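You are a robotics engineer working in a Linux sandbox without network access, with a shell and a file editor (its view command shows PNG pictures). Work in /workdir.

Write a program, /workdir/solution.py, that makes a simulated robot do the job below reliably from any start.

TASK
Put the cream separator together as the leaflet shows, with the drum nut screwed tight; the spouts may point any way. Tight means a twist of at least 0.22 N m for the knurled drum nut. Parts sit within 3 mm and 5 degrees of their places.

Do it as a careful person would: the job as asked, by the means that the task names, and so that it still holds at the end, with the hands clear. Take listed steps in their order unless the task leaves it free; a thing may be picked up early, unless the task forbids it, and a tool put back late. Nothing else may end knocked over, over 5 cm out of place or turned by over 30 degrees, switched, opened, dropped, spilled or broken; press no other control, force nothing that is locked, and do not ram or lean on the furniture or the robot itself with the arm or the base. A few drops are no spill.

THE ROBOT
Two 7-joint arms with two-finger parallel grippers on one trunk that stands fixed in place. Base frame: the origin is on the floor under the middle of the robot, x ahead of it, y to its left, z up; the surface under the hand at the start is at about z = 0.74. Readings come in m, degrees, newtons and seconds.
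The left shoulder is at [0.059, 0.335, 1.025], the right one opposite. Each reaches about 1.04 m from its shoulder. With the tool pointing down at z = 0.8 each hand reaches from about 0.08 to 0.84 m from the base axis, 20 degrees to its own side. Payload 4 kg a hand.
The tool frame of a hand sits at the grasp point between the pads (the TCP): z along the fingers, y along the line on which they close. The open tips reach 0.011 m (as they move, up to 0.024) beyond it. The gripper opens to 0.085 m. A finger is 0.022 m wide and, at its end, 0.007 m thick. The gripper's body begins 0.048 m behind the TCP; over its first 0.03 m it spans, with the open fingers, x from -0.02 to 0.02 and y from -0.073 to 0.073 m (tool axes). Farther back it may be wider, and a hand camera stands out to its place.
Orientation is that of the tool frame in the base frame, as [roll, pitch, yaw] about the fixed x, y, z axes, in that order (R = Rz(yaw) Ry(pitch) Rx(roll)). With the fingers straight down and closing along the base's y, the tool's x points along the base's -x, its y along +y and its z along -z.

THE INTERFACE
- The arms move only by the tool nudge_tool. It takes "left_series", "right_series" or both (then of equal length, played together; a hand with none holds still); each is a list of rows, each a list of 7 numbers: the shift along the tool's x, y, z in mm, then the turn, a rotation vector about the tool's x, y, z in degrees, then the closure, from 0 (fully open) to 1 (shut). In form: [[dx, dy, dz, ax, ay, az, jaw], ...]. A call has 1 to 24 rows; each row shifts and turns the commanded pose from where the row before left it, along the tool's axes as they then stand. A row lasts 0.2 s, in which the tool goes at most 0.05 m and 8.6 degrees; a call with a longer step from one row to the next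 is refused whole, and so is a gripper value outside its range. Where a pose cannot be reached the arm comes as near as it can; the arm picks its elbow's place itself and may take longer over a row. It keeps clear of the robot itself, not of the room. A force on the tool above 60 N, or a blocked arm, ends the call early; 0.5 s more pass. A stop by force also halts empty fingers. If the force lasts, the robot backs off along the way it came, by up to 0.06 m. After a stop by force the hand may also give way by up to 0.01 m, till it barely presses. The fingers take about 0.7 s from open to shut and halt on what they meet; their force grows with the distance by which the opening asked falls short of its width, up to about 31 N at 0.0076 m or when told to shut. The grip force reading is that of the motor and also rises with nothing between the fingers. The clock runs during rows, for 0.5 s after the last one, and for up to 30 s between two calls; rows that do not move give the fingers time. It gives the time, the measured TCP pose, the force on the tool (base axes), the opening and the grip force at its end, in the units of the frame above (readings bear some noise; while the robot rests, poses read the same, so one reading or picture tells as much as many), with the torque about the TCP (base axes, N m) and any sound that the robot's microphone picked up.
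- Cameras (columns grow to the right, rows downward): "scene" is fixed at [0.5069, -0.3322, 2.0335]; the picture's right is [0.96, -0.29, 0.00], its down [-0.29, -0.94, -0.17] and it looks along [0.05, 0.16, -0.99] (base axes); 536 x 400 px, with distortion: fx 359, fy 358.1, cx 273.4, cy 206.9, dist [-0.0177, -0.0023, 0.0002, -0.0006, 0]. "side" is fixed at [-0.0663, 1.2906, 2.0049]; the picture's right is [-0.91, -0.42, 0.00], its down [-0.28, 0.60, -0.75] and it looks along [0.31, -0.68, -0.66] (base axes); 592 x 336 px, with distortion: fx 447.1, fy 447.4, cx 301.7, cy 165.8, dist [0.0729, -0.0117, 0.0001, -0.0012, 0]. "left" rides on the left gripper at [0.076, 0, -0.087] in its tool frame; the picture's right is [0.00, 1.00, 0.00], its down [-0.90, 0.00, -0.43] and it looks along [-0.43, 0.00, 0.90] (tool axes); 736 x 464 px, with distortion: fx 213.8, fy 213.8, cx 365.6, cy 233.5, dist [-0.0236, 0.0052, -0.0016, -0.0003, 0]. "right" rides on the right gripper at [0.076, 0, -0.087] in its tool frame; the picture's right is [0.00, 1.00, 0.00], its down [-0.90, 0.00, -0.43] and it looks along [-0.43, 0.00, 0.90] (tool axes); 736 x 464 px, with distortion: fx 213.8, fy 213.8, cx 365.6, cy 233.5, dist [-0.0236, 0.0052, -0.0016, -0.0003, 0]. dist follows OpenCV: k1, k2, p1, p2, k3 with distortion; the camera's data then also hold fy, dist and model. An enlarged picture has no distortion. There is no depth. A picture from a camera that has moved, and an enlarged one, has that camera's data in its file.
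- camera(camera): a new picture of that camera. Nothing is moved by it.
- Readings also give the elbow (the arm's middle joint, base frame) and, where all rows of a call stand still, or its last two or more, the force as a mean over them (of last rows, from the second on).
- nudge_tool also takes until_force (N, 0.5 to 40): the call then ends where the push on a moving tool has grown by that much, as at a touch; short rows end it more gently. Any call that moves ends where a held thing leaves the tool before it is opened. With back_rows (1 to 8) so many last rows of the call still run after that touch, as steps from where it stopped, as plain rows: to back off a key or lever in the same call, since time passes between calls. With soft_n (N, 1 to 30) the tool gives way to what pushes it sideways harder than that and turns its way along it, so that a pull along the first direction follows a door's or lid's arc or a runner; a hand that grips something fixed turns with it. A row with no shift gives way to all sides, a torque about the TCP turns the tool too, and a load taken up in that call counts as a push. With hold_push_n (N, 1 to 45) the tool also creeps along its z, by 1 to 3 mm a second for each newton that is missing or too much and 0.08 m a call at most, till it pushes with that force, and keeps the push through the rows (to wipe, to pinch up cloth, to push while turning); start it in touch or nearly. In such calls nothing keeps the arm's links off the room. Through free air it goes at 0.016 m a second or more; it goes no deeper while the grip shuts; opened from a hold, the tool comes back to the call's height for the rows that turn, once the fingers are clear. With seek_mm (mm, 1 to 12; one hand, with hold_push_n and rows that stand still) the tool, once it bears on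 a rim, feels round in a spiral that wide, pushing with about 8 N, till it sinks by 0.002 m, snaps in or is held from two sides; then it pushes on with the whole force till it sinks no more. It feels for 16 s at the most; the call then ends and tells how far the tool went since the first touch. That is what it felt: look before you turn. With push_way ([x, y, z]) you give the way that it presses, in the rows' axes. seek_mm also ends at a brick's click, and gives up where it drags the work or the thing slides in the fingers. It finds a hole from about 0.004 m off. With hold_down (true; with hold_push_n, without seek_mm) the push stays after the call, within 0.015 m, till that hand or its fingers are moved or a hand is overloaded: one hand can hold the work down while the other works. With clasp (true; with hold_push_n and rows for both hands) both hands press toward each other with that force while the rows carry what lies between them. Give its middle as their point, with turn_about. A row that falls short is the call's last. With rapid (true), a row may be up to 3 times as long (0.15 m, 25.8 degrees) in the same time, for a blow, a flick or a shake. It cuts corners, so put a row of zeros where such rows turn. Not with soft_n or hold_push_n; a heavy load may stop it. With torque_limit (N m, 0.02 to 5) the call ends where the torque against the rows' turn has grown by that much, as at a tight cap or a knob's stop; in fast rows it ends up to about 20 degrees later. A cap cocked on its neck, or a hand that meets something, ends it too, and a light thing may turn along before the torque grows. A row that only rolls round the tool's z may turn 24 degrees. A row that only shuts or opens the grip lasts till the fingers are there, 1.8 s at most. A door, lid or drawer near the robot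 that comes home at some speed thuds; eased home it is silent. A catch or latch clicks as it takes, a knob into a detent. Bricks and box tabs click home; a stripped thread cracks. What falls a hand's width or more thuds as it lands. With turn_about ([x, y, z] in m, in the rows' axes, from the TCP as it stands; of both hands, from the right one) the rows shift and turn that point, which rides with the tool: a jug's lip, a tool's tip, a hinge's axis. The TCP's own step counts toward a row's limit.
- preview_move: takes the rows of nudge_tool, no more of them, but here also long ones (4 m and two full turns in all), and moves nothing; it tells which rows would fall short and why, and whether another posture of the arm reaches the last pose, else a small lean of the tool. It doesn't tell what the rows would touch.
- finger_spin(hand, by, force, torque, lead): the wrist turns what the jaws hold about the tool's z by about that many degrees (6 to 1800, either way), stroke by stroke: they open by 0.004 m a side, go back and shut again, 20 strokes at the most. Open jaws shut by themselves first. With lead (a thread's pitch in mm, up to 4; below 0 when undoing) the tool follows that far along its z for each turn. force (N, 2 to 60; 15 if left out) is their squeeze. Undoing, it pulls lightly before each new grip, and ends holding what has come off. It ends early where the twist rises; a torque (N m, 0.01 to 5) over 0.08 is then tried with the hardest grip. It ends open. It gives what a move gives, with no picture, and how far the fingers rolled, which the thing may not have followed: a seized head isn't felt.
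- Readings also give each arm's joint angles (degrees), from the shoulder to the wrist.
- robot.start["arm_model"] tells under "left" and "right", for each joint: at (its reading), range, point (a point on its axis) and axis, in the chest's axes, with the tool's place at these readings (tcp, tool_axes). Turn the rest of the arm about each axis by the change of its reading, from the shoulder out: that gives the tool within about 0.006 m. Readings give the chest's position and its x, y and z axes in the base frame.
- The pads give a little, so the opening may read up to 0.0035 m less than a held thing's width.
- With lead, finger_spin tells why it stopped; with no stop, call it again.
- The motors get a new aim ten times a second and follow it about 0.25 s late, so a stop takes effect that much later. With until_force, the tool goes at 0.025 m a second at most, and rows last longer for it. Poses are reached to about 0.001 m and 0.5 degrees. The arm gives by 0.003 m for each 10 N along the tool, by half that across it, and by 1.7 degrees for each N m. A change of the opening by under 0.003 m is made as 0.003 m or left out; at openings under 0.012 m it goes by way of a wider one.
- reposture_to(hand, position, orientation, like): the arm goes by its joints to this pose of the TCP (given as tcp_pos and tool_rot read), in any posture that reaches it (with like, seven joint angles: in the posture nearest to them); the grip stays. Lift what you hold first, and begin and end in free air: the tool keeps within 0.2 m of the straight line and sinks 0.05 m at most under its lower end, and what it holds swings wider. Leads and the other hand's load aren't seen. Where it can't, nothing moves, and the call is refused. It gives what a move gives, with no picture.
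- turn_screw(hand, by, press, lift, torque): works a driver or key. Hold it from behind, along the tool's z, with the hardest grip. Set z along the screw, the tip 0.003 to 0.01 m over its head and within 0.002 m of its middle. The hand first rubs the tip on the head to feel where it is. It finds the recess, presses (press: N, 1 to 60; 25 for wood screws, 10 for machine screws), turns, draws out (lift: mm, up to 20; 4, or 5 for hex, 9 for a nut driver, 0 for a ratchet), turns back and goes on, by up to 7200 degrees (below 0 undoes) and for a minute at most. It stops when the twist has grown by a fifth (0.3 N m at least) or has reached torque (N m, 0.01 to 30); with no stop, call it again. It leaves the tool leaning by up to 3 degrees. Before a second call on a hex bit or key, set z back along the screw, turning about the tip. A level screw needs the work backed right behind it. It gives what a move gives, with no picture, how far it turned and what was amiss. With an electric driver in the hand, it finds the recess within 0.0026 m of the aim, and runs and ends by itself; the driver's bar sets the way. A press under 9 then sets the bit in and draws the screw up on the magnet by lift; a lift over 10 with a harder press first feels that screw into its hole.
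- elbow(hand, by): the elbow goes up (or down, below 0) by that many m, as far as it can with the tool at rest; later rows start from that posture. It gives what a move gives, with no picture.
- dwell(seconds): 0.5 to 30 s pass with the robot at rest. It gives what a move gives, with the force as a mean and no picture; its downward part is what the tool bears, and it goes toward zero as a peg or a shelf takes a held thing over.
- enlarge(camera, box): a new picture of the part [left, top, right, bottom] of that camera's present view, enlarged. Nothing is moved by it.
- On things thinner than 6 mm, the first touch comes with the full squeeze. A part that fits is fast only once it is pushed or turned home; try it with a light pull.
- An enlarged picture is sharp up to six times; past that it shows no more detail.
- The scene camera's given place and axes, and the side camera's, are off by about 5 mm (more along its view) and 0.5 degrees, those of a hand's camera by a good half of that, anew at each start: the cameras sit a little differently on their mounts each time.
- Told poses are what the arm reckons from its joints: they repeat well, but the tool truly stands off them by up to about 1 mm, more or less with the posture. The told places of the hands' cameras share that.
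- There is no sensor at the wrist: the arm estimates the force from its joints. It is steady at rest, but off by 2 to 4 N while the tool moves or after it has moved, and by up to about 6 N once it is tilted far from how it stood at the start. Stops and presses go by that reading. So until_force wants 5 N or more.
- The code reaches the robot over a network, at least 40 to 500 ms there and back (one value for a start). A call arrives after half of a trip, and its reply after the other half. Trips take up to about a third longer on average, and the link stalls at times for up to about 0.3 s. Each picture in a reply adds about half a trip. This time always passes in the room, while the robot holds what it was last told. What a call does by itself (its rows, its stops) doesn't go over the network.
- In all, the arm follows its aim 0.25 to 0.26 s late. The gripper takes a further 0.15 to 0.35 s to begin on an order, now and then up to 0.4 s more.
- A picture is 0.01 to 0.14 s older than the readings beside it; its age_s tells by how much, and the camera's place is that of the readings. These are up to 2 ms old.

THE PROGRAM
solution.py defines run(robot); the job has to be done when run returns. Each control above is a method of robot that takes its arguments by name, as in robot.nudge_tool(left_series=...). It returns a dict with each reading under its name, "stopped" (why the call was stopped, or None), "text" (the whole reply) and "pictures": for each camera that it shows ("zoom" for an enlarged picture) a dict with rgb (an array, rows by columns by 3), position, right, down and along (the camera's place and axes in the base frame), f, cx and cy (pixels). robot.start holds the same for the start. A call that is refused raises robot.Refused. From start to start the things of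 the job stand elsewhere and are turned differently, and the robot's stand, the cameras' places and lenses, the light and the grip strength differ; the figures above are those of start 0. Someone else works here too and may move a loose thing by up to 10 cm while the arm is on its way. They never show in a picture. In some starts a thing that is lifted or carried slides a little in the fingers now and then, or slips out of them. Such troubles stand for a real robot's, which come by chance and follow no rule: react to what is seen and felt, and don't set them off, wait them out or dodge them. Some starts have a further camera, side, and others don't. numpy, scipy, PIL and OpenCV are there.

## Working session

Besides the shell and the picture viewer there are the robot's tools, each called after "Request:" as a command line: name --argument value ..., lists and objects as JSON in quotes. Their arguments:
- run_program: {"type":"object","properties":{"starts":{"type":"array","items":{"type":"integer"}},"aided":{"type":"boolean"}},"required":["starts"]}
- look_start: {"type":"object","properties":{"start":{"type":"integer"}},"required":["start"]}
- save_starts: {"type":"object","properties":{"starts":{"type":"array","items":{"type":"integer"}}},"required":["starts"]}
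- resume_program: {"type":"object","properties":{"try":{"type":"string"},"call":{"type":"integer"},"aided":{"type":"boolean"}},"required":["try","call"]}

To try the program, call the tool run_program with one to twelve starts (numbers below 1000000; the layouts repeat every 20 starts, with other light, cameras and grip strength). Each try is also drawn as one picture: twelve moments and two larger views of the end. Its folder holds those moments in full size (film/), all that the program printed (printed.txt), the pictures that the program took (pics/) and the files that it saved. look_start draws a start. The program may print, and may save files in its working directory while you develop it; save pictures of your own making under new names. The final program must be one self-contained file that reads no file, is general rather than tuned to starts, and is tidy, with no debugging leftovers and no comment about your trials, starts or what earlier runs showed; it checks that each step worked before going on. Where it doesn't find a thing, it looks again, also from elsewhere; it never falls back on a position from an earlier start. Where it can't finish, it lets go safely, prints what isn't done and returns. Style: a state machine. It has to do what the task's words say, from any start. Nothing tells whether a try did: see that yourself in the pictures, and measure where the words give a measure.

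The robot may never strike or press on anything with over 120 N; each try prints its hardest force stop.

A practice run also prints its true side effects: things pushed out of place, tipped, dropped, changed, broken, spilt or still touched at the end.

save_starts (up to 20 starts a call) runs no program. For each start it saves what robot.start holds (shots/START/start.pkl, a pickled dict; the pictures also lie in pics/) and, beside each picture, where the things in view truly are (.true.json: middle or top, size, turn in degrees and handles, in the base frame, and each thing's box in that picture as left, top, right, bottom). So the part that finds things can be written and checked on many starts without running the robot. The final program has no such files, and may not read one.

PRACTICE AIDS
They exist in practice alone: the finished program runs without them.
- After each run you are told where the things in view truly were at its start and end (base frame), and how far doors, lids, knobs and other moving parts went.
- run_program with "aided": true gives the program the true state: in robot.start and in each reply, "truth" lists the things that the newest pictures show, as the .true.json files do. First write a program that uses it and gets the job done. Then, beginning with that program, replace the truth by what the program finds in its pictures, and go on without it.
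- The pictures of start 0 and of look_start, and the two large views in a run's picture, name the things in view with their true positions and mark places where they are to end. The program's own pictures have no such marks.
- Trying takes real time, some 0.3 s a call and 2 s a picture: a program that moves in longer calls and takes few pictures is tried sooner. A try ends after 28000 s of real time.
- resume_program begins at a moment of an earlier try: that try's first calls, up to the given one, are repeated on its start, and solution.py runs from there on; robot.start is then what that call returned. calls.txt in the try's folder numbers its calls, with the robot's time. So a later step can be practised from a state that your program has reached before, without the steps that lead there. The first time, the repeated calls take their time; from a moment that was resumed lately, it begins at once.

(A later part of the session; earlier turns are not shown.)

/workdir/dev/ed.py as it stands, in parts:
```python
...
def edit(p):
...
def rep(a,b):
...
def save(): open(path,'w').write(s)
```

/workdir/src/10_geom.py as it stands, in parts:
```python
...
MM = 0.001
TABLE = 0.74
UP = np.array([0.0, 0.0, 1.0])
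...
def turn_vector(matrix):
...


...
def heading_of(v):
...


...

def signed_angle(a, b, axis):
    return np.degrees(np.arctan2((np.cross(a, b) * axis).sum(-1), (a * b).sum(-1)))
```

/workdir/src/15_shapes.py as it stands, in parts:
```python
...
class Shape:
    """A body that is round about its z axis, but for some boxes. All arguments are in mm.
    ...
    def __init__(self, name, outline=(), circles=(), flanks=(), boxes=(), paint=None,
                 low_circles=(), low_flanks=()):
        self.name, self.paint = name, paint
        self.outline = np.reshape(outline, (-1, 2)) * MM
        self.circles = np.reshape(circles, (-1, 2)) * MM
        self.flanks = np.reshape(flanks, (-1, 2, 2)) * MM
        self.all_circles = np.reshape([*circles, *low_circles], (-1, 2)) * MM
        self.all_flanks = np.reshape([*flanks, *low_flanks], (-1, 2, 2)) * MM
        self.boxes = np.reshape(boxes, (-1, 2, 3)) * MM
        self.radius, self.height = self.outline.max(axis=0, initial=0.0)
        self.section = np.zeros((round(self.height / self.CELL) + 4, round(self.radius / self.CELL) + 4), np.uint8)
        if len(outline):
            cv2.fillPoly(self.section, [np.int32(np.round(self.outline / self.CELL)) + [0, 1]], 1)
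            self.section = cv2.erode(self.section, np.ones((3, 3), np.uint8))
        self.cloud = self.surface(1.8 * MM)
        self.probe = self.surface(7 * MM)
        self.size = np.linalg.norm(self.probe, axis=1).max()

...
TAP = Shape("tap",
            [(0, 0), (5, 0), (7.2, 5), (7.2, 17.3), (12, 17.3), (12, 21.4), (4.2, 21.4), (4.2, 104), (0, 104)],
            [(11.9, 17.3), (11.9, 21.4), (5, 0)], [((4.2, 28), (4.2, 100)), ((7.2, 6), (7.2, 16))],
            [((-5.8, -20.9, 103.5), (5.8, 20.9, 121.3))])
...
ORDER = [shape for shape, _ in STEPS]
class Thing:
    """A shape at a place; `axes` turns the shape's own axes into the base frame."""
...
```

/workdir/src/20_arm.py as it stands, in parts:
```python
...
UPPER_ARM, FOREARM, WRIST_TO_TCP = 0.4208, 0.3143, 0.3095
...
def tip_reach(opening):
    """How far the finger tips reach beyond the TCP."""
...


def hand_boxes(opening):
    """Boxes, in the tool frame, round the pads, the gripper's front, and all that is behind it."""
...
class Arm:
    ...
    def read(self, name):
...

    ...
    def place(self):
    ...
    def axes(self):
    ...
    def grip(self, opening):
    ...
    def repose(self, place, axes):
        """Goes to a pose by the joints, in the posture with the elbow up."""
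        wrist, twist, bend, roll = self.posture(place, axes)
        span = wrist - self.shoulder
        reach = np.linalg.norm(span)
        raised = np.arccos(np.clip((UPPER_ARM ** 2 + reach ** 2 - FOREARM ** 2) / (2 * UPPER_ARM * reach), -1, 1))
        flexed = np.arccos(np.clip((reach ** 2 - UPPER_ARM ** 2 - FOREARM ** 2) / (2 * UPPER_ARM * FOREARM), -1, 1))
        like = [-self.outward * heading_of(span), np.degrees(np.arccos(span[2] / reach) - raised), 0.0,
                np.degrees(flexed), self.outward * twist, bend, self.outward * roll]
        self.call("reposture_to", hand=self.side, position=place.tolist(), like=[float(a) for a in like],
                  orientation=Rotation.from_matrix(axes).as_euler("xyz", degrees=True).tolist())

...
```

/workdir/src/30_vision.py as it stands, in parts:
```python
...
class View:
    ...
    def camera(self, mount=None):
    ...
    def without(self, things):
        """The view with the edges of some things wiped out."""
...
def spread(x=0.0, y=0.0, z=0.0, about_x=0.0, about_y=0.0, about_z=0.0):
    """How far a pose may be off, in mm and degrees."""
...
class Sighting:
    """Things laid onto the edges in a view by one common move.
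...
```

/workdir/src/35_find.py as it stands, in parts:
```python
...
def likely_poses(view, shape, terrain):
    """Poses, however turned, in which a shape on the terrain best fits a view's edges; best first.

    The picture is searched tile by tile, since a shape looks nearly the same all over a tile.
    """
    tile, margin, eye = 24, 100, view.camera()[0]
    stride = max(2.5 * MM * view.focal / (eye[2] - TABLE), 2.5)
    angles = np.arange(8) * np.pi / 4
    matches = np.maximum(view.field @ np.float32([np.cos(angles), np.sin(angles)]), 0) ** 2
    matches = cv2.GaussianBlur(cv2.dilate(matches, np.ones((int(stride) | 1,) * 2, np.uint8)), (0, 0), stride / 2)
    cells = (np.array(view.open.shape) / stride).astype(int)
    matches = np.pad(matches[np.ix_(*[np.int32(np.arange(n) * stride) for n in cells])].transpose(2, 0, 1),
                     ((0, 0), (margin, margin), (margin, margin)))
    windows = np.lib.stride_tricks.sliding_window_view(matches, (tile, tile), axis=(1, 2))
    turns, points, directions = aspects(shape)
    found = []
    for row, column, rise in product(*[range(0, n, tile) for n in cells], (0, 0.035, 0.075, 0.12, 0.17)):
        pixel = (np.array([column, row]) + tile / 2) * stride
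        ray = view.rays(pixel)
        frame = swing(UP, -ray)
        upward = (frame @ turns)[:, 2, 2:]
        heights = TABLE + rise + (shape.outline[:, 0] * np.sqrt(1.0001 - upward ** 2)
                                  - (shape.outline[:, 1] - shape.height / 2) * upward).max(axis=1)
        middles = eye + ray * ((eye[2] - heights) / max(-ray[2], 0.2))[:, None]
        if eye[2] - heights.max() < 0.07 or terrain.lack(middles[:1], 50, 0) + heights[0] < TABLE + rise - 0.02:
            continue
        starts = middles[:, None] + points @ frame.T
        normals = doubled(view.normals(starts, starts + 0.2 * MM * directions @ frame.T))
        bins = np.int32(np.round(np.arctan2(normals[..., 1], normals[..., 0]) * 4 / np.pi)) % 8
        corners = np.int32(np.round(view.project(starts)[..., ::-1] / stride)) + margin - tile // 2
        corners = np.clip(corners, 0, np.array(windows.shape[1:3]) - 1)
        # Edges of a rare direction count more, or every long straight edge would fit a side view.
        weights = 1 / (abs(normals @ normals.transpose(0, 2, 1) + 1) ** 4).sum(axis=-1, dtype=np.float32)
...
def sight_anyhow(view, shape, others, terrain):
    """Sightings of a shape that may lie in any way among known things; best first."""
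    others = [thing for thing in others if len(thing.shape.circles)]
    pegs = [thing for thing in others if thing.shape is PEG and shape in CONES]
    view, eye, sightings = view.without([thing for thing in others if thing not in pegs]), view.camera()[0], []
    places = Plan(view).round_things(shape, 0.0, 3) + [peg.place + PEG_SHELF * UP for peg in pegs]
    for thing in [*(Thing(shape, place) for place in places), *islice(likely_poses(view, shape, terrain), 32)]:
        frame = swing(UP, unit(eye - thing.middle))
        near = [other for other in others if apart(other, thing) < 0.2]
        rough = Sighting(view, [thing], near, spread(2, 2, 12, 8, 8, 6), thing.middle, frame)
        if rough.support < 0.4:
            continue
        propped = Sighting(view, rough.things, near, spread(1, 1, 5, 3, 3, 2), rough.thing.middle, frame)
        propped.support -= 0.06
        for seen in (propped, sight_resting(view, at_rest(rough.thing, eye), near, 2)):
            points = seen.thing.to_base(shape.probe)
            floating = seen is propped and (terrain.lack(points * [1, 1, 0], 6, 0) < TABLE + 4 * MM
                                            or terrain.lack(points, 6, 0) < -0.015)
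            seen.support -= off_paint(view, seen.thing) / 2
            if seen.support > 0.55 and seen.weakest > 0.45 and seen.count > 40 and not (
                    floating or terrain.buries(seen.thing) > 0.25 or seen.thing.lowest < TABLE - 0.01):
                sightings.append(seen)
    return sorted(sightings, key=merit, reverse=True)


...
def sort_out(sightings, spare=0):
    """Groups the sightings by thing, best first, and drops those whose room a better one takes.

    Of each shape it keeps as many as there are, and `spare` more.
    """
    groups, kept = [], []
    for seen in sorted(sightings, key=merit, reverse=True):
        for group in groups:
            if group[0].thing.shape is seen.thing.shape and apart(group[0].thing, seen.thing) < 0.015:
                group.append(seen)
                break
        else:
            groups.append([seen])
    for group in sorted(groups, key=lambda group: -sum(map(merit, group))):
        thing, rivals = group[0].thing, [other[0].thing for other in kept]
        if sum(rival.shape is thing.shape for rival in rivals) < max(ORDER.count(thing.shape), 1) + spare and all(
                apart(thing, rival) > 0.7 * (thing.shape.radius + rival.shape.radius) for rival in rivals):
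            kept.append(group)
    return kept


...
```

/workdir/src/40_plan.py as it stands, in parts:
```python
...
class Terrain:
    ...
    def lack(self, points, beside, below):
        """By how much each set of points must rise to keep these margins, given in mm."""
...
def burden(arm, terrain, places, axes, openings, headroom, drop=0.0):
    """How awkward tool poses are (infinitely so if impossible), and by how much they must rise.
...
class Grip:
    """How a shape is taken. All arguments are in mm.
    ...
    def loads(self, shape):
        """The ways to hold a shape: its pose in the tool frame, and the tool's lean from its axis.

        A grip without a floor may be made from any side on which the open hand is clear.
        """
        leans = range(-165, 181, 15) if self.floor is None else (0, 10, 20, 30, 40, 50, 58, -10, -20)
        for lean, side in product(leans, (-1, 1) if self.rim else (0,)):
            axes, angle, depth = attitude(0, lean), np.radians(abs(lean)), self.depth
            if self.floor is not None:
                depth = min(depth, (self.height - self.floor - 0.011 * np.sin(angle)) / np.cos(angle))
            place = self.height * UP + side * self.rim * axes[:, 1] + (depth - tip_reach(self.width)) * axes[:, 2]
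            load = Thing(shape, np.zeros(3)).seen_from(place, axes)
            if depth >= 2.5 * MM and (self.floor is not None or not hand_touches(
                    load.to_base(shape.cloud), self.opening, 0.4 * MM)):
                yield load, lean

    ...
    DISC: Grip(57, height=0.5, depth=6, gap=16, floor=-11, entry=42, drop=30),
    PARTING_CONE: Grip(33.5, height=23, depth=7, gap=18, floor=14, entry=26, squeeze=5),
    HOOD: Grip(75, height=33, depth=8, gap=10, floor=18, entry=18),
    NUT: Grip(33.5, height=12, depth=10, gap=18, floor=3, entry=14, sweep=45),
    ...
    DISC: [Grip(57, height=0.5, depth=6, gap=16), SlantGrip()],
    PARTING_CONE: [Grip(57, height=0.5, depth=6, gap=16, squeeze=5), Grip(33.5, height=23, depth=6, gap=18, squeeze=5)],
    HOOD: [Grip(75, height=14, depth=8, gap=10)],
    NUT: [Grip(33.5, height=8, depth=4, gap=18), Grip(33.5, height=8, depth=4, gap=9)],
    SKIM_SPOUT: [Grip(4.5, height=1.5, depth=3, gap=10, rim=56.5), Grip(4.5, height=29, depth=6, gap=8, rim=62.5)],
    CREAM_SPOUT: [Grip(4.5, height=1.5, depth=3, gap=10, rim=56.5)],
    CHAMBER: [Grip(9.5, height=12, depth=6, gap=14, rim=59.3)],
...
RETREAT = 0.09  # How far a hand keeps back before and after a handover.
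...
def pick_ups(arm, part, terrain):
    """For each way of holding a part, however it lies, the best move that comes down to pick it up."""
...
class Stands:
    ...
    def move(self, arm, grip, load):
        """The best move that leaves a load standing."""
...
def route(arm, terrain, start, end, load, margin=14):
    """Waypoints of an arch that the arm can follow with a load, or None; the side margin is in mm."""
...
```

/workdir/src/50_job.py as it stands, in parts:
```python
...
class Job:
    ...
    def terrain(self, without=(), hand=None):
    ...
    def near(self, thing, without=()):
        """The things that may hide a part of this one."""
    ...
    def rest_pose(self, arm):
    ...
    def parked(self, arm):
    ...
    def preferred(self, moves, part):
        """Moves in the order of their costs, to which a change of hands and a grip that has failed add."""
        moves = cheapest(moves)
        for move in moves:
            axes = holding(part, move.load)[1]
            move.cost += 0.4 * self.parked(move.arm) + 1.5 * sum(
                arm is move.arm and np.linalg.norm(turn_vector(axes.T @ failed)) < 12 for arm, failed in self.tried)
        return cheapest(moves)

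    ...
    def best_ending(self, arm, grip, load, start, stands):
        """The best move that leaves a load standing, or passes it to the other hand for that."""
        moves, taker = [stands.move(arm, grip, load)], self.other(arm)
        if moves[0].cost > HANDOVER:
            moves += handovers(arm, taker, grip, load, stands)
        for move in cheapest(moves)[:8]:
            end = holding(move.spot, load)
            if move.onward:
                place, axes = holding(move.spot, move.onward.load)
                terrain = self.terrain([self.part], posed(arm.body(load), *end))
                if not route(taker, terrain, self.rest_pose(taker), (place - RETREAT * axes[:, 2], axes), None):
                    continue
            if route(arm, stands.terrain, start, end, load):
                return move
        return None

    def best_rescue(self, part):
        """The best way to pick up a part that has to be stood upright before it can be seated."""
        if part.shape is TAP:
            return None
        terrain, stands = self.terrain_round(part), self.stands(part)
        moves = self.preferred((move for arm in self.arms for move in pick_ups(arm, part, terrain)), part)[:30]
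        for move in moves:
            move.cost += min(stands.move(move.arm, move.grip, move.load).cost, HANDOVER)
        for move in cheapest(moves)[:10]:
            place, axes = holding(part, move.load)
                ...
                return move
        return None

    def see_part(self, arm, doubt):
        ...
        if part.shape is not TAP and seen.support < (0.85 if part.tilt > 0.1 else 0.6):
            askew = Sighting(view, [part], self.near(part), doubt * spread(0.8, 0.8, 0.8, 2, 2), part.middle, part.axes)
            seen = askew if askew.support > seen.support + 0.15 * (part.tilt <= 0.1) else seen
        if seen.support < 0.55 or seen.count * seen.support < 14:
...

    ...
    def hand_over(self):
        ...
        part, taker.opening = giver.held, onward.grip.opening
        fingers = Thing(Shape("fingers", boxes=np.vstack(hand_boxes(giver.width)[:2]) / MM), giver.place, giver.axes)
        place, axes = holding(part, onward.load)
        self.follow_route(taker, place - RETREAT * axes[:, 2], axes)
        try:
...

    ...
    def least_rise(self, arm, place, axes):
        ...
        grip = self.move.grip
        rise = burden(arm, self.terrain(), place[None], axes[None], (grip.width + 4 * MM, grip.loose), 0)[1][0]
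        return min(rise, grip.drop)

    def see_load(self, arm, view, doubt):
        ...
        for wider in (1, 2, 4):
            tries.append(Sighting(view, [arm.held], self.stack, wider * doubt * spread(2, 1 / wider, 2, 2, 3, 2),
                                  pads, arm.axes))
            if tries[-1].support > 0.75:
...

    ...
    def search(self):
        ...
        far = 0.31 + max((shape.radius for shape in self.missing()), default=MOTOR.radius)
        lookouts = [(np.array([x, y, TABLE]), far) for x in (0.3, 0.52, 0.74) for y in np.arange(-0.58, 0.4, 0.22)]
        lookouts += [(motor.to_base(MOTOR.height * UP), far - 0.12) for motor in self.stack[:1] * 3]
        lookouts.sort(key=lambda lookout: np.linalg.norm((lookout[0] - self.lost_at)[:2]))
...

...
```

```bash
cd /workdir; python3 - <<'E'
exec(open('/workdir/dev/ed.py').read())
edit('src/15_shapes.py')
rep('''        self.section = np.zeros((round(self.height / self.CELL) + 4, round(self.radius / self.CELL) + 4), np.uint8)''',
'''        self.section = np.zeros([round(size / self.CELL) + 4 for size in (self.height, self.radius)], np.uint8)''')
rep('''(12, 21.4), (4.2, 21.4), (4.2, 104), (0, 104)],''','''(12, 21.4), (4.2, 21.4), (4.2, 104),
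             (0, 104)],''')
edit('src/20_arm.py')
rep('''        raised = np.arccos(np.clip((UPPER_ARM ** 2 + reach ** 2 - FOREARM ** 2) / (2 * UPPER_ARM * reach), -1, 1))
        flexed = np.arccos(np.clip((reach ** 2 - UPPER_ARM ** 2 - FOREARM ** 2) / (2 * UPPER_ARM * FOREARM), -1, 1))
        like = [-self.outward * heading_of(span), np.degrees(np.arccos(span[2] / reach) - raised), 0.0,
                np.degrees(flexed), self.outward * twist, bend, self.outward * roll]''',
'''        pitch = np.degrees(np.arccos(span[2] / reach)) - corner(UPPER_ARM, reach, FOREARM)
        like = [-self.outward * heading_of(span), pitch, 0.0, 180 - corner(UPPER_ARM, FOREARM, reach),
                self.outward * twist, bend, self.outward * roll]''')
edit('src/10_geom.py')
rep('''def signed_angle(''','''def corner(a, b, opposite):
    """The angle between two sides of a triangle."""
    return np.degrees(np.arccos(np.clip((a ** 2 + b ** 2 - opposite ** 2) / (2 * a * b), -1, 1)))


def signed_angle(''')
edit('src/35_find.py')
rep('''    matches = cv2.GaussianBlur(cv2.dilate(matches, np.ones((int(stride) | 1,) * 2, np.uint8)), (0, 0), stride / 2)''',
'''    matches = cv2.dilate(matches, np.ones((int(stride) | 1,) * 2, np.uint8))
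    matches = cv2.GaussianBlur(matches, (0, 0), stride / 2)''')
rep('''        if eye[2] - heights.max() < 0.07 or terrain.lack(middles[:1], 50, 0) + heights[0] < TABLE + rise - 0.02:''',
'''        ground = terrain.lack(middles[:1], 50, 0) + heights[0]
        if eye[2] - heights.max() < 0.07 or ground < TABLE + rise - 0.02:''')
rep('''    view, eye, sightings = view.without([thing for thing in others if thing not in pegs]), view.camera()[0], []
''','''    view, eye = view.without([thing for thing in others if thing not in pegs]), view.camera()[0]
''')
rep('''    for thing in [*(Thing(shape, place) for place in places), *islice(likely_poses(view, shape, terrain), 32)]:
''','''    upright, sightings = [Thing(shape, place) for place in places], []
    for thing in [*upright, *islice(likely_poses(view, shape, terrain), 32)]:
''')
rep('''        if sum(rival.shape is thing.shape for rival in rivals) < max(ORDER.count(thing.shape), 1) + spare and all(
''','''        alike = sum(rival.shape is thing.shape for rival in rivals)
        if alike < max(ORDER.count(thing.shape), 1) + spare and all(
''')
edit('src/40_plan.py')
rep('''            place = self.height * UP + side * self.rim * axes[:, 1] + (depth - tip_reach(self.width)) * axes[:, 2]''',
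'''            place = self.height * UP + axes @ [0, side * self.rim, depth - tip_reach(self.width)]''')
rep('''squeeze=5), Grip(33.5, height=23, depth=6, gap=18, squeeze=5)],''','''squeeze=5),
                   Grip(33.5, height=23, depth=6, gap=18, squeeze=5)],''')
rep('''rim=56.5), Grip(4.5, height=29, depth=6, gap=8, rim=62.5)],''','''rim=56.5),
                 Grip(4.5, height=29, depth=6, gap=8, rim=62.5)],''')
edit('src/50_job.py')
rep('''            move.cost += 0.4 * self.parked(move.arm) + 1.5 * sum(
                arm is move.arm and np.linalg.norm(turn_vector(axes.T @ failed)) < 12 for arm, failed in self.tried)''',
'''            failures = sum(arm is move.arm and np.linalg.norm(turn_vector(axes.T @ failed)) < 12
                           for arm, failed in self.tried)
            move.cost += 0.4 * self.parked(move.arm) + 1.5 * failures''')
rep('''                if not route(taker, terrain, self.rest_pose(taker), (place - RETREAT * axes[:, 2], axes), None):''',
'''                ready = place - RETREAT * axes[:, 2], axes
                if not route(taker, terrain, self.rest_pose(taker), ready, None):''')
rep('''        moves = self.preferred((move for arm in self.arms for move in pick_ups(arm, part, terrain)), part)[:30]''',
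'''        moves = [move for arm in self.arms for move in pick_ups(arm, part, terrain)]
        moves = self.preferred(moves, part)[:30]''')
rep('''            askew = Sighting(view, [part], self.near(part), doubt * spread(0.8, 0.8, 0.8, 2, 2), part.middle, part.axes)''',
'''            askew = Sighting(view, [part], self.near(part), doubt * spread(0.8, 0.8, 0.8, 2, 2),
                             part.middle, part.axes)''')
rep('''        fingers = Thing(Shape("fingers", boxes=np.vstack(hand_boxes(giver.width)[:2]) / MM), giver.place, giver.axes)''',
'''        fingers = Thing(Shape("fingers", boxes=np.vstack(hand_boxes(giver.width)[:2]) / MM),
                        giver.place, giver.axes)''')
rep('''        rise = burden(arm, self.terrain(), place[None], axes[None], (grip.width + 4 * MM, grip.loose), 0)[1][0]
        return min(rise, grip.drop)''','''        _, rises = burden(arm, self.terrain(), place[None], axes[None], (grip.width + 4 * MM, grip.loose), 0)
        return min(rises[0], grip.drop)''')
rep('''            tries.append(Sighting(view, [arm.held], self.stack, wider * doubt * spread(2, 1 / wider, 2, 2, 3, 2),
                                  pads, arm.axes))''','''            slack = wider * doubt * spread(2, 1 / wider, 2, 2, 3, 2)
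            tries.append(Sighting(view, [arm.held], self.stack, slack, pads, arm.axes))''')
rep('''        lookouts = [(np.array([x, y, TABLE]), far) for x in (0.3, 0.52, 0.74) for y in np.arange(-0.58, 0.4, 0.22)]''',
'''        lookouts = [(np.array([x, y, TABLE]), far)
                    for x in (0.3, 0.52, 0.74) for y in np.arange(-0.58, 0.4, 0.22)]''')
save()
E
awk 'length>111{print FILENAME":"FNR": "$0}' src/*.py; python3 dev/build.py; cp -r src backup/src_g
```

```text
2387 lines
```

Request:
run_program --starts '[140,141,142,143,144,145,146,147,148,149,150,151]'

```text
start 140: the program ran to its end; ended at 947 s after 500 calls; force stops 0; side effects: none; picture: runs/050_start140/film.png
truly, at the start (base frame, m): separator motor base middle [0.581, -0.125, 0.796], turned -93.0 degrees; drum base middle [0.384, 0.034, 0.787], turned -67.0 degrees; brass distributor middle [0.514, 0.076, 0.768], turned 81.0 degrees; cone disc middle [0.375, 0.357, 0.771], turned -76.0 degrees; cone disc middle [0.396, 0.272, 0.771], turned -76.0 degrees; cone disc middle [0.417, 0.186, 0.771], turned -76.0 degrees; cone disc middle [0.461, 0.378, 0.771], turned -76.0 degrees; cone disc middle [0.481, 0.292, 0.771], turned -76.0 degrees; cone disc middle [0.502, 0.207, 0.771], turned -76.0 degrees; cone disc middle [0.546, 0.399, 0.771], turned -76.0 degrees; cone disc middle [0.567, 0.313, 0.771], turned -76.0 degrees; blue parting cone middle [0.588, 0.228, 0.776], turned -76.0 degrees; drum hood middle [0.37, -0.082, 0.774], turned -92.0 degrees; white skim spout middle [0.408, -0.544, 0.756], turned -18.0 degrees; yellow cream spout middle [0.643, -0.301, 0.756], turned 93.0 degrees; float chamber middle [0.613, -0.483, 0.774], turned -90.0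 degrees
truly, at the end (base frame, m): separator motor base middle [0.581, -0.125, 0.796], turned -93.0 degrees; drum base middle [0.581, -0.125, 0.875], turned -97.0 degrees; brass distributor middle [0.581, -0.126, 0.869], turned 77.0 degrees; cone disc middle [0.58, -0.127, 0.875], turned -93.0 degrees; cone disc middle [0.581, -0.126, 0.864], turned -91.0 degrees; cone disc middle [0.581, -0.127, 0.856], turned -77.0 degrees; cone disc middle [0.581, -0.127, 0.871], turned -78.0 degrees; cone disc middle [0.581, -0.126, 0.86], turned -81.0 degrees; cone disc middle [0.581, -0.127, 0.852], turned -71.0 degrees; cone disc middle [0.58, -0.126, 0.879], turned -79.0 degrees; cone disc middle [0.58, -0.126, 0.867], turned -73.0 degrees; blue parting cone middle [0.581, -0.127, 0.888], turned -81.0 degrees; drum hood middle [0.581, -0.126, 0.875], turned -66.0 degrees; white skim spout middle [0.61, -0.133, 0.862], turned 76.0 degrees; yellow cream spout middle [0.604, -0.133, 0.888], turned 77.0 degrees; float chamber middle [0.582, -0.128, 0.932], turned -92.0 degrees
stack 20

start 141: the program ran to its end; ended at 824 s after 443 calls; force stops 0; side effects: none; picture: runs/050_start141/film.png
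truly, at the start (base frame, m): separator motor base middle [0.53, -0.05, 0.796], turned -90.0 degrees; drum base middle [0.419, 0.115, 0.787], turned 30.0 degrees; brass distributor middle [0.396, -0.216, 0.768], turned 97.0 degrees; cone disc middle [0.412, 0.431, 0.771], turned -84.0 degrees; cone disc middle [0.421, 0.343, 0.771], turned -84.0 degrees; cone disc middle [0.43, 0.256, 0.771], turned -84.0 degrees; cone disc middle [0.5, 0.44, 0.771], turned -84.0 degrees; cone disc middle [0.509, 0.352, 0.771], turned -84.0 degrees; cone disc middle [0.517, 0.264, 0.771], turned -84.0 degrees; cone disc middle [0.587, 0.448, 0.771], turned -84.0 degrees; cone disc middle [0.596, 0.361, 0.771], turned -84.0 degrees; blue parting cone middle [0.605, 0.273, 0.776], turned -84.0 degrees; drum hood middle [0.36, -0.008, 0.774], turned 179.0 degrees; white skim spout middle [0.337, -0.379, 0.756], turned 174.0 degrees; yellow cream spout middle [0.642, -0.275, 0.756], turned 74.0 degrees; float chamber middle [0.524, -0.483, 0.774], turned -55.0 degrees
truly, at the end (base frame, m): separator motor base middle [0.53, -0.05, 0.796], turned -90.0 degrees; drum base middle [0.53, -0.05, 0.875], turned -4.0 degrees; brass distributor middle [0.531, -0.05, 0.869], turned 95.0 degrees; cone disc middle [0.531, -0.049, 0.875], turned -88.0 degrees; cone disc middle [0.531, -0.05, 0.864], turned -88.0 degrees; cone disc middle [0.531, -0.05, 0.856], turned -89.0 degrees; cone disc middle [0.531, -0.049, 0.871], turned -93.0 degrees; cone disc middle [0.531, -0.05, 0.86], turned -89.0 degrees; cone disc middle [0.532, -0.05, 0.852], turned -85.0 degrees; cone disc middle [0.532, -0.049, 0.879], turned -86.0 degrees; cone disc middle [0.531, -0.049, 0.867], turned -87.0 degrees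; blue parting cone middle [0.531, -0.048, 0.888], turned -86.0 degrees; drum hood middle [0.53, -0.049, 0.875], turned -179.0 degrees; white skim spout middle [0.524, -0.02, 0.862], turned -169.0 degrees; yellow cream spout middle [0.548, -0.064, 0.888], turned 51.0 degrees; float chamber middle [0.53, -0.049, 0.932], turned -50.0 degrees
stack 20

start 142: the program ran to its end; ended at 943 s after 416 calls; force stops 0; side effects: none; picture: runs/050_start142/film.png
truly, at the start (base frame, m): separator motor base middle [0.58, -0.15, 0.796], turned -90.0 degrees; drum base middle [0.377, -0.012, 0.787], turned -94.0 degrees; brass distributor middle [0.407, -0.098, 0.768], turned -92.0 degrees; cone disc middle [0.436, 0.281, 0.771], turned -61.0 degrees; cone disc middle [0.479, 0.204, 0.771], turned -61.0 degrees; cone disc middle [0.522, 0.127, 0.771], turned -61.0 degrees; cone disc middle [0.513, 0.323, 0.771], turned -61.0 degrees; cone disc middle [0.556, 0.247, 0.771], turned -61.0 degrees; cone disc middle [0.599, 0.17, 0.771], turned -61.0 degrees; cone disc middle [0.59, 0.366, 0.771], turned -61.0 degrees; cone disc middle [0.633, 0.289, 0.771], turned -61.0 degrees; blue parting cone middle [0.675, 0.212, 0.776], turned -61.0 degrees; drum hood middle [0.39, -0.225, 0.774], turned 105.0 degrees; white skim spout middle [0.399, -0.388, 0.756], turned 175.0 degrees; yellow cream spout middle [0.596, -0.33, 0.756], turned 91.0 degrees; float chamber middle [0.602, -0.482, 0.774], turned -95.0 degrees
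truly, at the end (base frame, m): separator motor base middle [0.58, -0.15, 0.796], turned -90.0 degrees; drum base middle [0.58, -0.15, 0.875], turned -94.0 degrees; brass distributor middle [0.58, -0.15, 0.869], turned -91.0 degrees; cone disc middle [0.58, -0.15, 0.871], turned -78.0 degrees; cone disc middle [0.581, -0.15, 0.86], turned -66.0 degrees; cone disc middle [0.581, -0.15, 0.852], turned -64.0 degrees; cone disc middle [0.58, -0.15, 0.875], turned -73.0 degrees; cone disc middle [0.58, -0.15, 0.864], turned -61.0 degrees; cone disc middle [0.581, -0.15, 0.856], turned -78.0 degrees; cone disc middle [0.58, -0.15, 0.879], turned -68.0 degrees; cone disc middle [0.58, -0.15, 0.867], turned -85.0 degrees; blue parting cone middle [0.581, -0.15, 0.888], turned -80.0 degrees; drum hood middle [0.581, -0.15, 0.875], turned 80.0 degrees; white skim spout middle [0.582, -0.119, 0.862], turned 175.0 degrees; yellow cream spout middle [0.6, -0.139, 0.888], turned 118.0 degrees; float chamber middle [0.58, -0.151, 0.932], turned -95.0 degrees
stack 20

start 143: the program ran to its end; ended at 819 s after 412 calls; force stops 0; side effects: none; picture: runs/050_start143/film.png
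truly, at the start (base frame, m): separator motor base middle [0.613, -0.205, 0.796], turned -5.0 degrees; drum base middle [0.444, -0.022, 0.787], turned -97.0 degrees; brass distributor middle [0.596, -0.38, 0.768], turned 150.0 degrees; cone disc middle [0.421, 0.282, 0.771], turned -86.0 degrees; cone disc middle [0.427, 0.194, 0.771], turned -86.0 degrees; cone disc middle [0.433, 0.106, 0.771], turned -86.0 degrees; cone disc middle [0.509, 0.288, 0.771], turned -86.0 degrees; cone disc middle [0.515, 0.2, 0.771], turned -86.0 degrees; cone disc middle [0.521, 0.112, 0.771], turned -86.0 degrees; cone disc middle [0.597, 0.294, 0.771], turned -86.0 degrees; cone disc middle [0.603, 0.206, 0.771], turned -86.0 degrees; blue parting cone middle [0.609, 0.118, 0.776], turned -86.0 degrees; drum hood middle [0.387, -0.281, 0.774], turned 107.0 degrees; white skim spout middle [0.393, -0.54, 0.756], turned 147.0 degrees; yellow cream spout middle [0.856, -0.594, 0.756], turned 34.0 degrees; float chamber middle [0.593, -0.643, 0.774], turned 102.0 degrees
truly, at the end (base frame, m): separator motor base middle [0.613, -0.205, 0.796], turned -5.0 degrees; drum base middle [0.613, -0.205, 0.875], turned -99.0 degrees; brass distributor middle [0.614, -0.205, 0.869], turned 149.0 degrees; cone disc middle [0.614, -0.206, 0.879], turned -105.0 degrees; cone disc middle [0.614, -0.205, 0.867], turned -90.0 degrees; cone disc middle [0.614, -0.205, 0.856], turned -89.0 degrees; cone disc middle [0.614, -0.205, 0.875], turned -97.0 degrees; cone disc middle [0.614, -0.205, 0.864], turned -97.0 degrees; cone disc middle [0.614, -0.204, 0.852], turned -89.0 degrees; cone disc middle [0.614, -0.205, 0.871], turned -86.0 degrees; cone disc middle [0.614, -0.205, 0.86], turned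 -98.0 degrees; blue parting cone middle [0.614, -0.206, 0.888], turned -90.0 degrees; drum hood middle [0.614, -0.205, 0.875], turned 106.0 degrees; white skim spout middle [0.596, -0.18, 0.862], turned -146.0 degrees; yellow cream spout middle [0.622, -0.226, 0.888], turned 23.0 degrees; float chamber middle [0.613, -0.205, 0.932], turned 101.0 degrees
stack 20

start 144: the program ran to its end; ended at 840 s after 440 calls; force stops 0; side effects: none; picture: runs/050_start144/film.png
truly, at the start (base frame, m): separator motor base middle [0.58, -0.25, 0.796], turned -90.0 degrees; drum base middle [0.382, -0.082, 0.787], turned -89.0 degrees; brass distributor middle [0.428, -0.19, 0.768], turned 99.0 degrees; cone disc middle [0.513, 0.162, 0.771], turned -88.0 degrees; cone disc middle [0.517, 0.074, 0.771], turned -88.0 degrees; cone disc middle [0.52, -0.014, 0.771], turned -88.0 degrees; cone disc middle [0.601, 0.166, 0.771], turned -88.0 degrees; cone disc middle [0.605, 0.078, 0.771], turned -88.0 degrees; cone disc middle [0.608, -0.01, 0.771], turned -88.0 degrees; cone disc middle [0.689, 0.17, 0.771], turned -88.0 degrees; cone disc middle [0.693, 0.082, 0.771], turned -88.0 degrees; blue parting cone middle [0.696, -0.006, 0.776], turned -88.0 degrees; drum hood middle [0.412, -0.29, 0.774], turned -172.0 degrees; white skim spout middle [0.387, -0.509, 0.756], turned -166.0 degrees; yellow cream spout middle [0.784, -0.369, 0.756], turned 172.0 degrees; float chamber middle [0.578, -0.663, 0.774], turned 84.0 degrees
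truly, at the end (base frame, m): separator motor base middle [0.58, -0.25, 0.796], turned -90.0 degrees; drum base middle [0.58, -0.25, 0.875], turned -94.0 degrees; brass distributor middle [0.581, -0.25, 0.869], turned 92.0 degrees; cone disc middle [0.582, -0.25, 0.875], turned -90.0 degrees; cone disc middle [0.582, -0.25, 0.864], turned -89.0 degrees; cone disc middle [0.582, -0.25, 0.856], turned -86.0 degrees; cone disc middle [0.582, -0.25, 0.871], turned -95.0 degrees; cone disc middle [0.582, -0.249, 0.86], turned -87.0 degrees; cone disc middle [0.582, -0.251, 0.852], turned -90.0 degrees; cone disc middle [0.582, -0.25, 0.879], turned -88.0 degrees; cone disc middle [0.582, -0.251, 0.867], turned -94.0 degrees; blue parting cone middle [0.581, -0.251, 0.888], turned -90.0 degrees; drum hood middle [0.581, -0.25, 0.875], turned -177.0 degrees; white skim spout middle [0.55, -0.249, 0.862], turned -94.0 degrees; yellow cream spout middle [0.589, -0.229, 0.888], turned 156.0 degrees; float chamber middle [0.58, -0.249, 0.932], turned 86.0 degrees
stack 20 ['#315 the skim spout is not where it was', '#384 the tap is not where it was']

start 145: the program ran to its end; ended at 1006 s after 455 calls; force stops 0; side effects: none; picture: runs/050_start145/film.png
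truly, at the start (base frame, m): separator motor base middle [0.65, -0.274, 0.796], turned 88.0 degrees; drum base middle [0.323, -0.083, 0.787], turned -68.0 degrees; brass distributor middle [0.417, -0.194, 0.768], turned 69.0 degrees; cone disc middle [0.301, 0.254, 0.771], turned -98.0 degrees; cone disc middle [0.289, 0.167, 0.771], turned -98.0 degrees; cone disc middle [0.277, 0.079, 0.771], turned -98.0 degrees; cone disc middle [0.388, 0.241, 0.771], turned -98.0 degrees; cone disc middle [0.376, 0.154, 0.771], turned -98.0 degrees; cone disc middle [0.364, 0.067, 0.771], turned -98.0 degrees; cone disc middle [0.476, 0.229, 0.771], turned -98.0 degrees; cone disc middle [0.463, 0.142, 0.771], turned -98.0 degrees; blue parting cone middle [0.451, 0.055, 0.776], turned -98.0 degrees; drum hood middle [0.402, -0.321, 0.774], turned 116.0 degrees; white skim spout middle [0.281, -0.646, 0.756], turned 13.0 degrees; yellow cream spout middle [0.499, -0.472, 0.756], turned 87.0 degrees; float chamber middle [0.516, -0.649, 0.774], turned 16.0 degrees
truly, at the end (base frame, m): separator motor base middle [0.65, -0.274, 0.796], turned 88.0 degrees; drum base middle [0.65, -0.274, 0.875], turned -96.0 degrees; brass distributor middle [0.65, -0.274, 0.869], turned 61.0 degrees; cone disc middle [0.65, -0.274, 0.879], turned -105.0 degrees; cone disc middle [0.65, -0.275, 0.871], turned -104.0 degrees; cone disc middle [0.65, -0.274, 0.864], turned -118.0 degrees; cone disc middle [0.65, -0.275, 0.875], turned -119.0 degrees; cone disc middle [0.651, -0.274, 0.86], turned -119.0 degrees; cone disc middle [0.651, -0.274, 0.852], turned -114.0 degrees; cone disc middle [0.651, -0.274, 0.867], turned -112.0 degrees; cone disc middle [0.651, -0.274, 0.856], turned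 -113.0 degrees; blue parting cone middle [0.65, -0.274, 0.888], turned -105.0 degrees; drum hood middle [0.649, -0.275, 0.875], turned 109.0 degrees; white skim spout middle [0.657, -0.303, 0.862], turned 14.0 degrees; yellow cream spout middle [0.672, -0.273, 0.888], turned 91.0 degrees; float chamber middle [0.649, -0.274, 0.932], turned 18.0 degrees
stack 20

start 146: the program ran to its end; ended at 1016 s after 441 calls; force stops 0; side effects: none; picture: runs/050_start146/film.png
truly, at the start (base frame, m): separator motor base middle [0.707, -0.127, 0.796], turned -175.0 degrees; drum base middle [0.427, -0.06, 0.787], turned -73.0 degrees; brass distributor middle [0.317, -0.079, 0.768], turned -115.0 degrees; cone disc middle [0.327, 0.351, 0.771], turned -83.0 degrees; cone disc middle [0.338, 0.264, 0.771], turned -83.0 degrees; cone disc middle [0.348, 0.177, 0.771], turned -83.0 degrees; cone disc middle [0.415, 0.362, 0.771], turned -83.0 degrees; cone disc middle [0.425, 0.274, 0.771], turned -83.0 degrees; cone disc middle [0.435, 0.187, 0.771], turned -83.0 degrees; cone disc middle [0.502, 0.372, 0.771], turned -83.0 degrees; cone disc middle [0.512, 0.285, 0.771], turned -83.0 degrees; blue parting cone middle [0.523, 0.197, 0.776], turned -83.0 degrees; drum hood middle [0.427, -0.205, 0.774], turned 171.0 degrees; white skim spout middle [0.37, -0.468, 0.756], turned -177.0 degrees; yellow cream spout middle [0.582, -0.341, 0.756], turned 85.0 degrees; float chamber middle [0.534, -0.541, 0.774], turned 91.0 degrees
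truly, at the end (base frame, m): separator motor base middle [0.707, -0.127, 0.796], turned -175.0 degrees; drum base middle [0.707, -0.127, 0.875], turned -89.0 degrees; brass distributor middle [0.707, -0.128, 0.869], turned -69.0 degrees; cone disc middle [0.707, -0.127, 0.879], turned -99.0 degrees; cone disc middle [0.707, -0.127, 0.867], turned -102.0 degrees; cone disc middle [0.707, -0.128, 0.86], turned -103.0 degrees; cone disc middle [0.707, -0.127, 0.875], turned -102.0 degrees; cone disc middle [0.707, -0.128, 0.864], turned -97.0 degrees; cone disc middle [0.707, -0.128, 0.852], turned -92.0 degrees; cone disc middle [0.708, -0.127, 0.871], turned -89.0 degrees; cone disc middle [0.707, -0.127, 0.856], turned -113.0 degrees; blue parting cone middle [0.707, -0.127, 0.888], turned -85.0 degrees; drum hood middle [0.707, -0.126, 0.875], turned -121.0 degrees; white skim spout middle [0.723, -0.1, 0.862], turned 149.0 degrees; yellow cream spout middle [0.73, -0.131, 0.888], turned 80.0 degrees; float chamber middle [0.707, -0.128, 0.932], turned 143.0 degrees
stack 20 ['#360 the separator is not where it was']

start 147: the program ran to its end; ended at 828 s after 427 calls; force stops 0; side effects: none; picture: runs/050_start147/film.png
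truly, at the start (base frame, m): separator motor base middle [0.503, -0.212, 0.796], turned 175.0 degrees; drum base middle [0.419, -0.02, 0.787], turned -99.0 degrees; brass distributor middle [0.321, -0.163, 0.768], turned -146.0 degrees; cone disc middle [0.465, 0.303, 0.771], turned -101.0 degrees; cone disc middle [0.448, 0.216, 0.771], turned -101.0 degrees; cone disc middle [0.431, 0.13, 0.771], turned -101.0 degrees; cone disc middle [0.551, 0.286, 0.771], turned -101.0 degrees; cone disc middle [0.534, 0.2, 0.771], turned -101.0 degrees; cone disc middle [0.518, 0.113, 0.771], turned -101.0 degrees; cone disc middle [0.637, 0.27, 0.771], turned -101.0 degrees; cone disc middle [0.621, 0.183, 0.771], turned -101.0 degrees; blue parting cone middle [0.604, 0.097, 0.776], turned -101.0 degrees; drum hood middle [0.322, -0.29, 0.774], turned -78.0 degrees; white skim spout middle [0.354, -0.505, 0.756], turned 37.0 degrees; yellow cream spout middle [0.575, -0.418, 0.756], turned 94.0 degrees; float chamber middle [0.556, -0.602, 0.774], turned -88.0 degrees
truly, at the end (base frame, m): separator motor base middle [0.503, -0.212, 0.796], turned 175.0 degrees; drum base middle [0.503, -0.212, 0.875], turned -99.0 degrees; brass distributor middle [0.503, -0.211, 0.869], turned -148.0 degrees; cone disc middle [0.504, -0.211, 0.879], turned -70.0 degrees; cone disc middle [0.504, -0.211, 0.867], turned -103.0 degrees; cone disc middle [0.504, -0.21, 0.856], turned -101.0 degrees; cone disc middle [0.504, -0.211, 0.875], turned -119.0 degrees; cone disc middle [0.504, -0.211, 0.864], turned -98.0 degrees; cone disc middle [0.504, -0.211, 0.852], turned -107.0 degrees; cone disc middle [0.504, -0.212, 0.871], turned -121.0 degrees; cone disc middle [0.504, -0.211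, 0.86], turned -111.0 degrees; blue parting cone middle [0.504, -0.212, 0.888], turned -114.0 degrees; drum hood middle [0.504, -0.212, 0.875], turned -79.0 degrees; white skim spout middle [0.53, -0.228, 0.862], turned 61.0 degrees; yellow cream spout middle [0.525, -0.203, 0.888], turned 114.0 degrees; float chamber middle [0.503, -0.212, 0.932], turned -89.0 degrees
stack 20

start 148: the program ran to its end; ended at 910 s after 484 calls; force stops 0; side effects: none; picture: runs/050_start148/film.png
truly, at the start (base frame, m): separator motor base middle [0.501, -0.173, 0.796], turned -75.0 degrees; drum base middle [0.325, 0.036, 0.787], turned -74.0 degrees; brass distributor middle [0.259, -0.08, 0.768], turned 40.0 degrees; cone disc middle [0.359, 0.361, 0.771], turned -101.0 degrees; cone disc middle [0.342, 0.274, 0.771], turned -101.0 degrees; cone disc middle [0.326, 0.188, 0.771], turned -101.0 degrees; cone disc middle [0.446, 0.344, 0.771], turned -101.0 degrees; cone disc middle [0.429, 0.258, 0.771], turned -101.0 degrees; cone disc middle [0.412, 0.171, 0.771], turned -101.0 degrees; cone disc middle [0.532, 0.327, 0.771], turned -101.0 degrees; cone disc middle [0.515, 0.241, 0.771], turned -101.0 degrees; blue parting cone middle [0.498, 0.154, 0.776], turned -101.0 degrees; drum hood middle [0.321, -0.233, 0.774], turned 128.0 degrees; white skim spout middle [0.323, -0.453, 0.756], turned -5.0 degrees; yellow cream spout middle [0.743, -0.229, 0.756], turned 96.0 degrees; float chamber middle [0.503, -0.479, 0.774], turned 103.0 degrees
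truly, at the end (base frame, m): separator motor base middle [0.501, -0.173, 0.796], turned -75.0 degrees; drum base middle [0.501, -0.173, 0.875], turned -79.0 degrees; brass distributor middle [0.501, -0.172, 0.869], turned 34.0 degrees; cone disc middle [0.502, -0.172, 0.879], turned -108.0 degrees; cone disc middle [0.502, -0.171, 0.867], turned -110.0 degrees; cone disc middle [0.503, -0.172, 0.856], turned -105.0 degrees; cone disc middle [0.501, -0.172, 0.875], turned -108.0 degrees; cone disc middle [0.502, -0.172, 0.864], turned -121.0 degrees; cone disc middle [0.502, -0.172, 0.852], turned -105.0 degrees; cone disc middle [0.501, -0.171, 0.871], turned -112.0 degrees; cone disc middle [0.502, -0.172, 0.86], turned -106.0 degrees; blue parting cone middle [0.5, -0.172, 0.888], turned -93.0 degrees; drum hood middle [0.501, -0.172, 0.875], turned 123.0 degrees; white skim spout middle [0.476, -0.191, 0.862], turned -54.0 degrees; yellow cream spout middle [0.522, -0.167, 0.888], turned 103.0 degrees; float chamber middle [0.5, -0.173, 0.932], turned 107.0 degrees
stack 20 ['#345 the skim spout is not where it was', '#357 the right hand was stopped as it rose: stopped in row 4 (right hand): ', '#460 the right  row 8 (right hand): the held thing left the tool; the comma']

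start 149: the program ran to its end; ended at 998 s after 504 calls; force stops 0; side effects: none; picture: runs/050_start149/film.png
truly, at the start (base frame, m): separator motor base middle [0.536, -0.186, 0.796], turned -179.0 degrees; drum base middle [0.431, -0.027, 0.787], turned 166.0 degrees; brass distributor middle [0.296, -0.093, 0.768], turned -121.0 degrees; cone disc middle [0.36, 0.339, 0.771], turned -97.0 degrees; cone disc middle [0.35, 0.251, 0.771], turned -97.0 degrees; cone disc middle [0.339, 0.164, 0.771], turned -97.0 degrees; cone disc middle [0.447, 0.328, 0.771], turned -97.0 degrees; cone disc middle [0.437, 0.241, 0.771], turned -97.0 degrees; cone disc middle [0.427, 0.154, 0.771], turned -97.0 degrees; cone disc middle [0.535, 0.318, 0.771], turned -97.0 degrees; cone disc middle [0.524, 0.231, 0.771], turned -97.0 degrees; blue parting cone middle [0.514, 0.143, 0.776], turned -97.0 degrees; drum hood middle [0.301, -0.248, 0.774], turned -100.0 degrees; white skim spout middle [0.485, -0.389, 0.756], turned -1.0 degrees; yellow cream spout middle [0.761, -0.195, 0.756], turned -178.0 degrees; float chamber middle [0.522, -0.627, 0.774], turned -4.0 degrees
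truly, at the end (base frame, m): separator motor base middle [0.609, -0.16, 0.796], turned 178.0 degrees; drum base middle [0.609, -0.16, 0.875], turned 174.0 degrees; brass distributor middle [0.61, -0.16, 0.869], turned -131.0 degrees; cone disc middle [0.61, -0.161, 0.879], turned -137.0 degrees; cone disc middle [0.61, -0.16, 0.871], turned -100.0 degrees; cone disc middle [0.61, -0.161, 0.86], turned -45.0 degrees; cone disc middle [0.61, -0.161, 0.875], turned -111.0 degrees; cone disc middle [0.61, -0.161, 0.864], turned -118.0 degrees; cone disc middle [0.61, -0.161, 0.852], turned -108.0 degrees; cone disc middle [0.61, -0.16, 0.867], turned -117.0 degrees; cone disc middle [0.61, -0.161, 0.856], turned -111.0 degrees; blue parting cone middle [0.61, -0.161, 0.888], turned -101.0 degrees; drum hood middle [0.61, -0.16, 0.875], turned -104.0 degrees; white skim spout middle [0.583, -0.175, 0.862], turned -59.0 degrees; yellow cream spout middle [0.6, -0.139, 0.888], turned -157.0 degrees; float chamber middle [0.609, -0.16, 0.932], turned 2.0 degrees
stack 20 ['#32 the right  row 6 (right hand): the held thing left the tool; the comma', '#47 the separator is not where it was', '#115 the right  row 16 (right hand): the held thing left the tool; the comm']

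start 150: the program ran to its end; ended at 855 s after 419 calls; force stops 0; side effects: none; picture: runs/050_start150/film.png
truly, at the start (base frame, m): separator motor base middle [0.629, -0.207, 0.796], turned -95.0 degrees; drum base middle [0.445, -0.035, 0.787], turned -167.0 degrees; brass distributor middle [0.451, -0.217, 0.768], turned -155.0 degrees; cone disc middle [0.457, 0.245, 0.771], turned -79.0 degrees; cone disc middle [0.474, 0.158, 0.771], turned -79.0 degrees; cone disc middle [0.49, 0.072, 0.771], turned -79.0 degrees; cone disc middle [0.544, 0.261, 0.771], turned -79.0 degrees; cone disc middle [0.56, 0.174, 0.771], turned -79.0 degrees; cone disc middle [0.576, 0.088, 0.771], turned -79.0 degrees; cone disc middle [0.63, 0.277, 0.771], turned -79.0 degrees; cone disc middle [0.647, 0.191, 0.771], turned -79.0 degrees; blue parting cone middle [0.663, 0.104, 0.776], turned -79.0 degrees; drum hood middle [0.696, -0.409, 0.774], turned -69.0 degrees; white skim spout middle [0.462, -0.42, 0.756], turned 0.0 degrees; yellow cream spout middle [0.891, -0.319, 0.756], turned 157.0 degrees; float chamber middle [0.663, -0.639, 0.774], turned 65.0 degrees
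truly, at the end (base frame, m): separator motor base middle [0.629, -0.207, 0.796], turned -95.0 degrees; drum base middle [0.629, -0.207, 0.875], turned 171.0 degrees; brass distributor middle [0.63, -0.207, 0.869], turned -161.0 degrees; cone disc middle [0.63, -0.206, 0.875], turned -99.0 degrees; cone disc middle [0.63, -0.206, 0.864], turned -82.0 degrees; cone disc middle [0.63, -0.207, 0.856], turned -82.0 degrees; cone disc middle [0.631, -0.206, 0.871], turned -169.0 degrees; cone disc middle [0.63, -0.207, 0.86], turned -86.0 degrees; cone disc middle [0.63, -0.206, 0.852], turned -86.0 degrees; cone disc middle [0.63, -0.206, 0.879], turned -80.0 degrees; cone disc middle [0.63, -0.206, 0.867], turned -111.0 degrees; blue parting cone middle [0.629, -0.207, 0.888], turned -90.0 degrees; drum hood middle [0.629, -0.207, 0.875], turned -74.0 degrees; white skim spout middle [0.633, -0.238, 0.862], turned 6.0 degrees; yellow cream spout middle [0.646, -0.191, 0.888], turned 134.0 degrees; float chamber middle [0.628, -0.207, 0.932], turned 66.0 degrees
stack 20

start 151: the program ran to its end; ended at 1032 s after 513 calls; force stops 0; side effects: none; picture: runs/050_start151/film.png
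truly, at the start (base frame, m): separator motor base middle [0.572, -0.093, 0.796], turned -89.0 degrees; drum base middle [0.382, 0.051, 0.787], turned 46.0 degrees; brass distributor middle [0.424, -0.057, 0.768], turned -102.0 degrees; cone disc middle [0.437, 0.4, 0.771], turned -107.0 degrees; cone disc middle [0.411, 0.316, 0.771], turned -107.0 degrees; cone disc middle [0.385, 0.232, 0.771], turned -107.0 degrees; cone disc middle [0.521, 0.375, 0.771], turned -107.0 degrees; cone disc middle [0.495, 0.29, 0.771], turned -107.0 degrees; cone disc middle [0.469, 0.206, 0.771], turned -107.0 degrees; cone disc middle [0.605, 0.349, 0.771], turned -107.0 degrees; cone disc middle [0.579, 0.265, 0.771], turned -107.0 degrees; blue parting cone middle [0.553, 0.18, 0.776], turned -107.0 degrees; drum hood middle [0.387, -0.196, 0.774], turned -21.0 degrees; white skim spout middle [0.415, -0.434, 0.756], turned -13.0 degrees; yellow cream spout middle [0.623, -0.3, 0.756], turned 90.0 degrees; float chamber middle [0.583, -0.45, 0.774], turned 95.0 degrees
truly, at the end (base frame, m): separator motor base middle [0.572, -0.093, 0.796], turned -89.0 degrees; drum base middle [0.572, -0.093, 0.875], turned -3.0 degrees; brass distributor middle [0.572, -0.093, 0.869], turned -108.0 degrees; cone disc middle [0.572, -0.093, 0.879], turned -120.0 degrees; cone disc middle [0.572, -0.093, 0.867], turned -121.0 degrees; cone disc middle [0.573, -0.093, 0.86], turned -109.0 degrees; cone disc middle [0.573, -0.093, 0.875], turned -113.0 degrees; cone disc middle [0.573, -0.093, 0.864], turned -110.0 degrees; cone disc middle [0.573, -0.093, 0.852], turned -108.0 degrees; cone disc middle [0.573, -0.093, 0.871], turned -116.0 degrees; cone disc middle [0.572, -0.093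, 0.856], turned -116.0 degrees; blue parting cone middle [0.573, -0.093, 0.888], turned -113.0 degrees; drum hood middle [0.573, -0.093, 0.875], turned -27.0 degrees; white skim spout middle [0.546, -0.11, 0.862], turned -57.0 degrees; yellow cream spout middle [0.587, -0.111, 0.888], turned 38.0 degrees; float chamber middle [0.572, -0.093, 0.932], turned 94.0 degrees
Not put together: tap. Last trouble: no hand can bring the tap to its place.
stack 19 ['#435 the right  row 13 (right hand): the held thing left the tool; the comm', '#468 the left  row 11 (left hand): the held thing left the tool; the comman', '#476 no hand can bring the tap to its place', '#479 no hand can bring the tap to its place', '#481 no hand can bring the tap to its place', '#484 no hand can bring the tap to its place', '#486 no hand can bring the tap to its place', '#488 no hand can bring the tap to its place', '#490 no hand can bring the tap to its place', '#494 no hand can bring the tap to its place', '#497 no hand can bring the tap to its place', '#501 no hand can bring the tap to its place', '#503 no hand can bring the tap to its place', '#505 no hand can bring the tap to its place', '#507 no hand can bring the tap to its place']
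```

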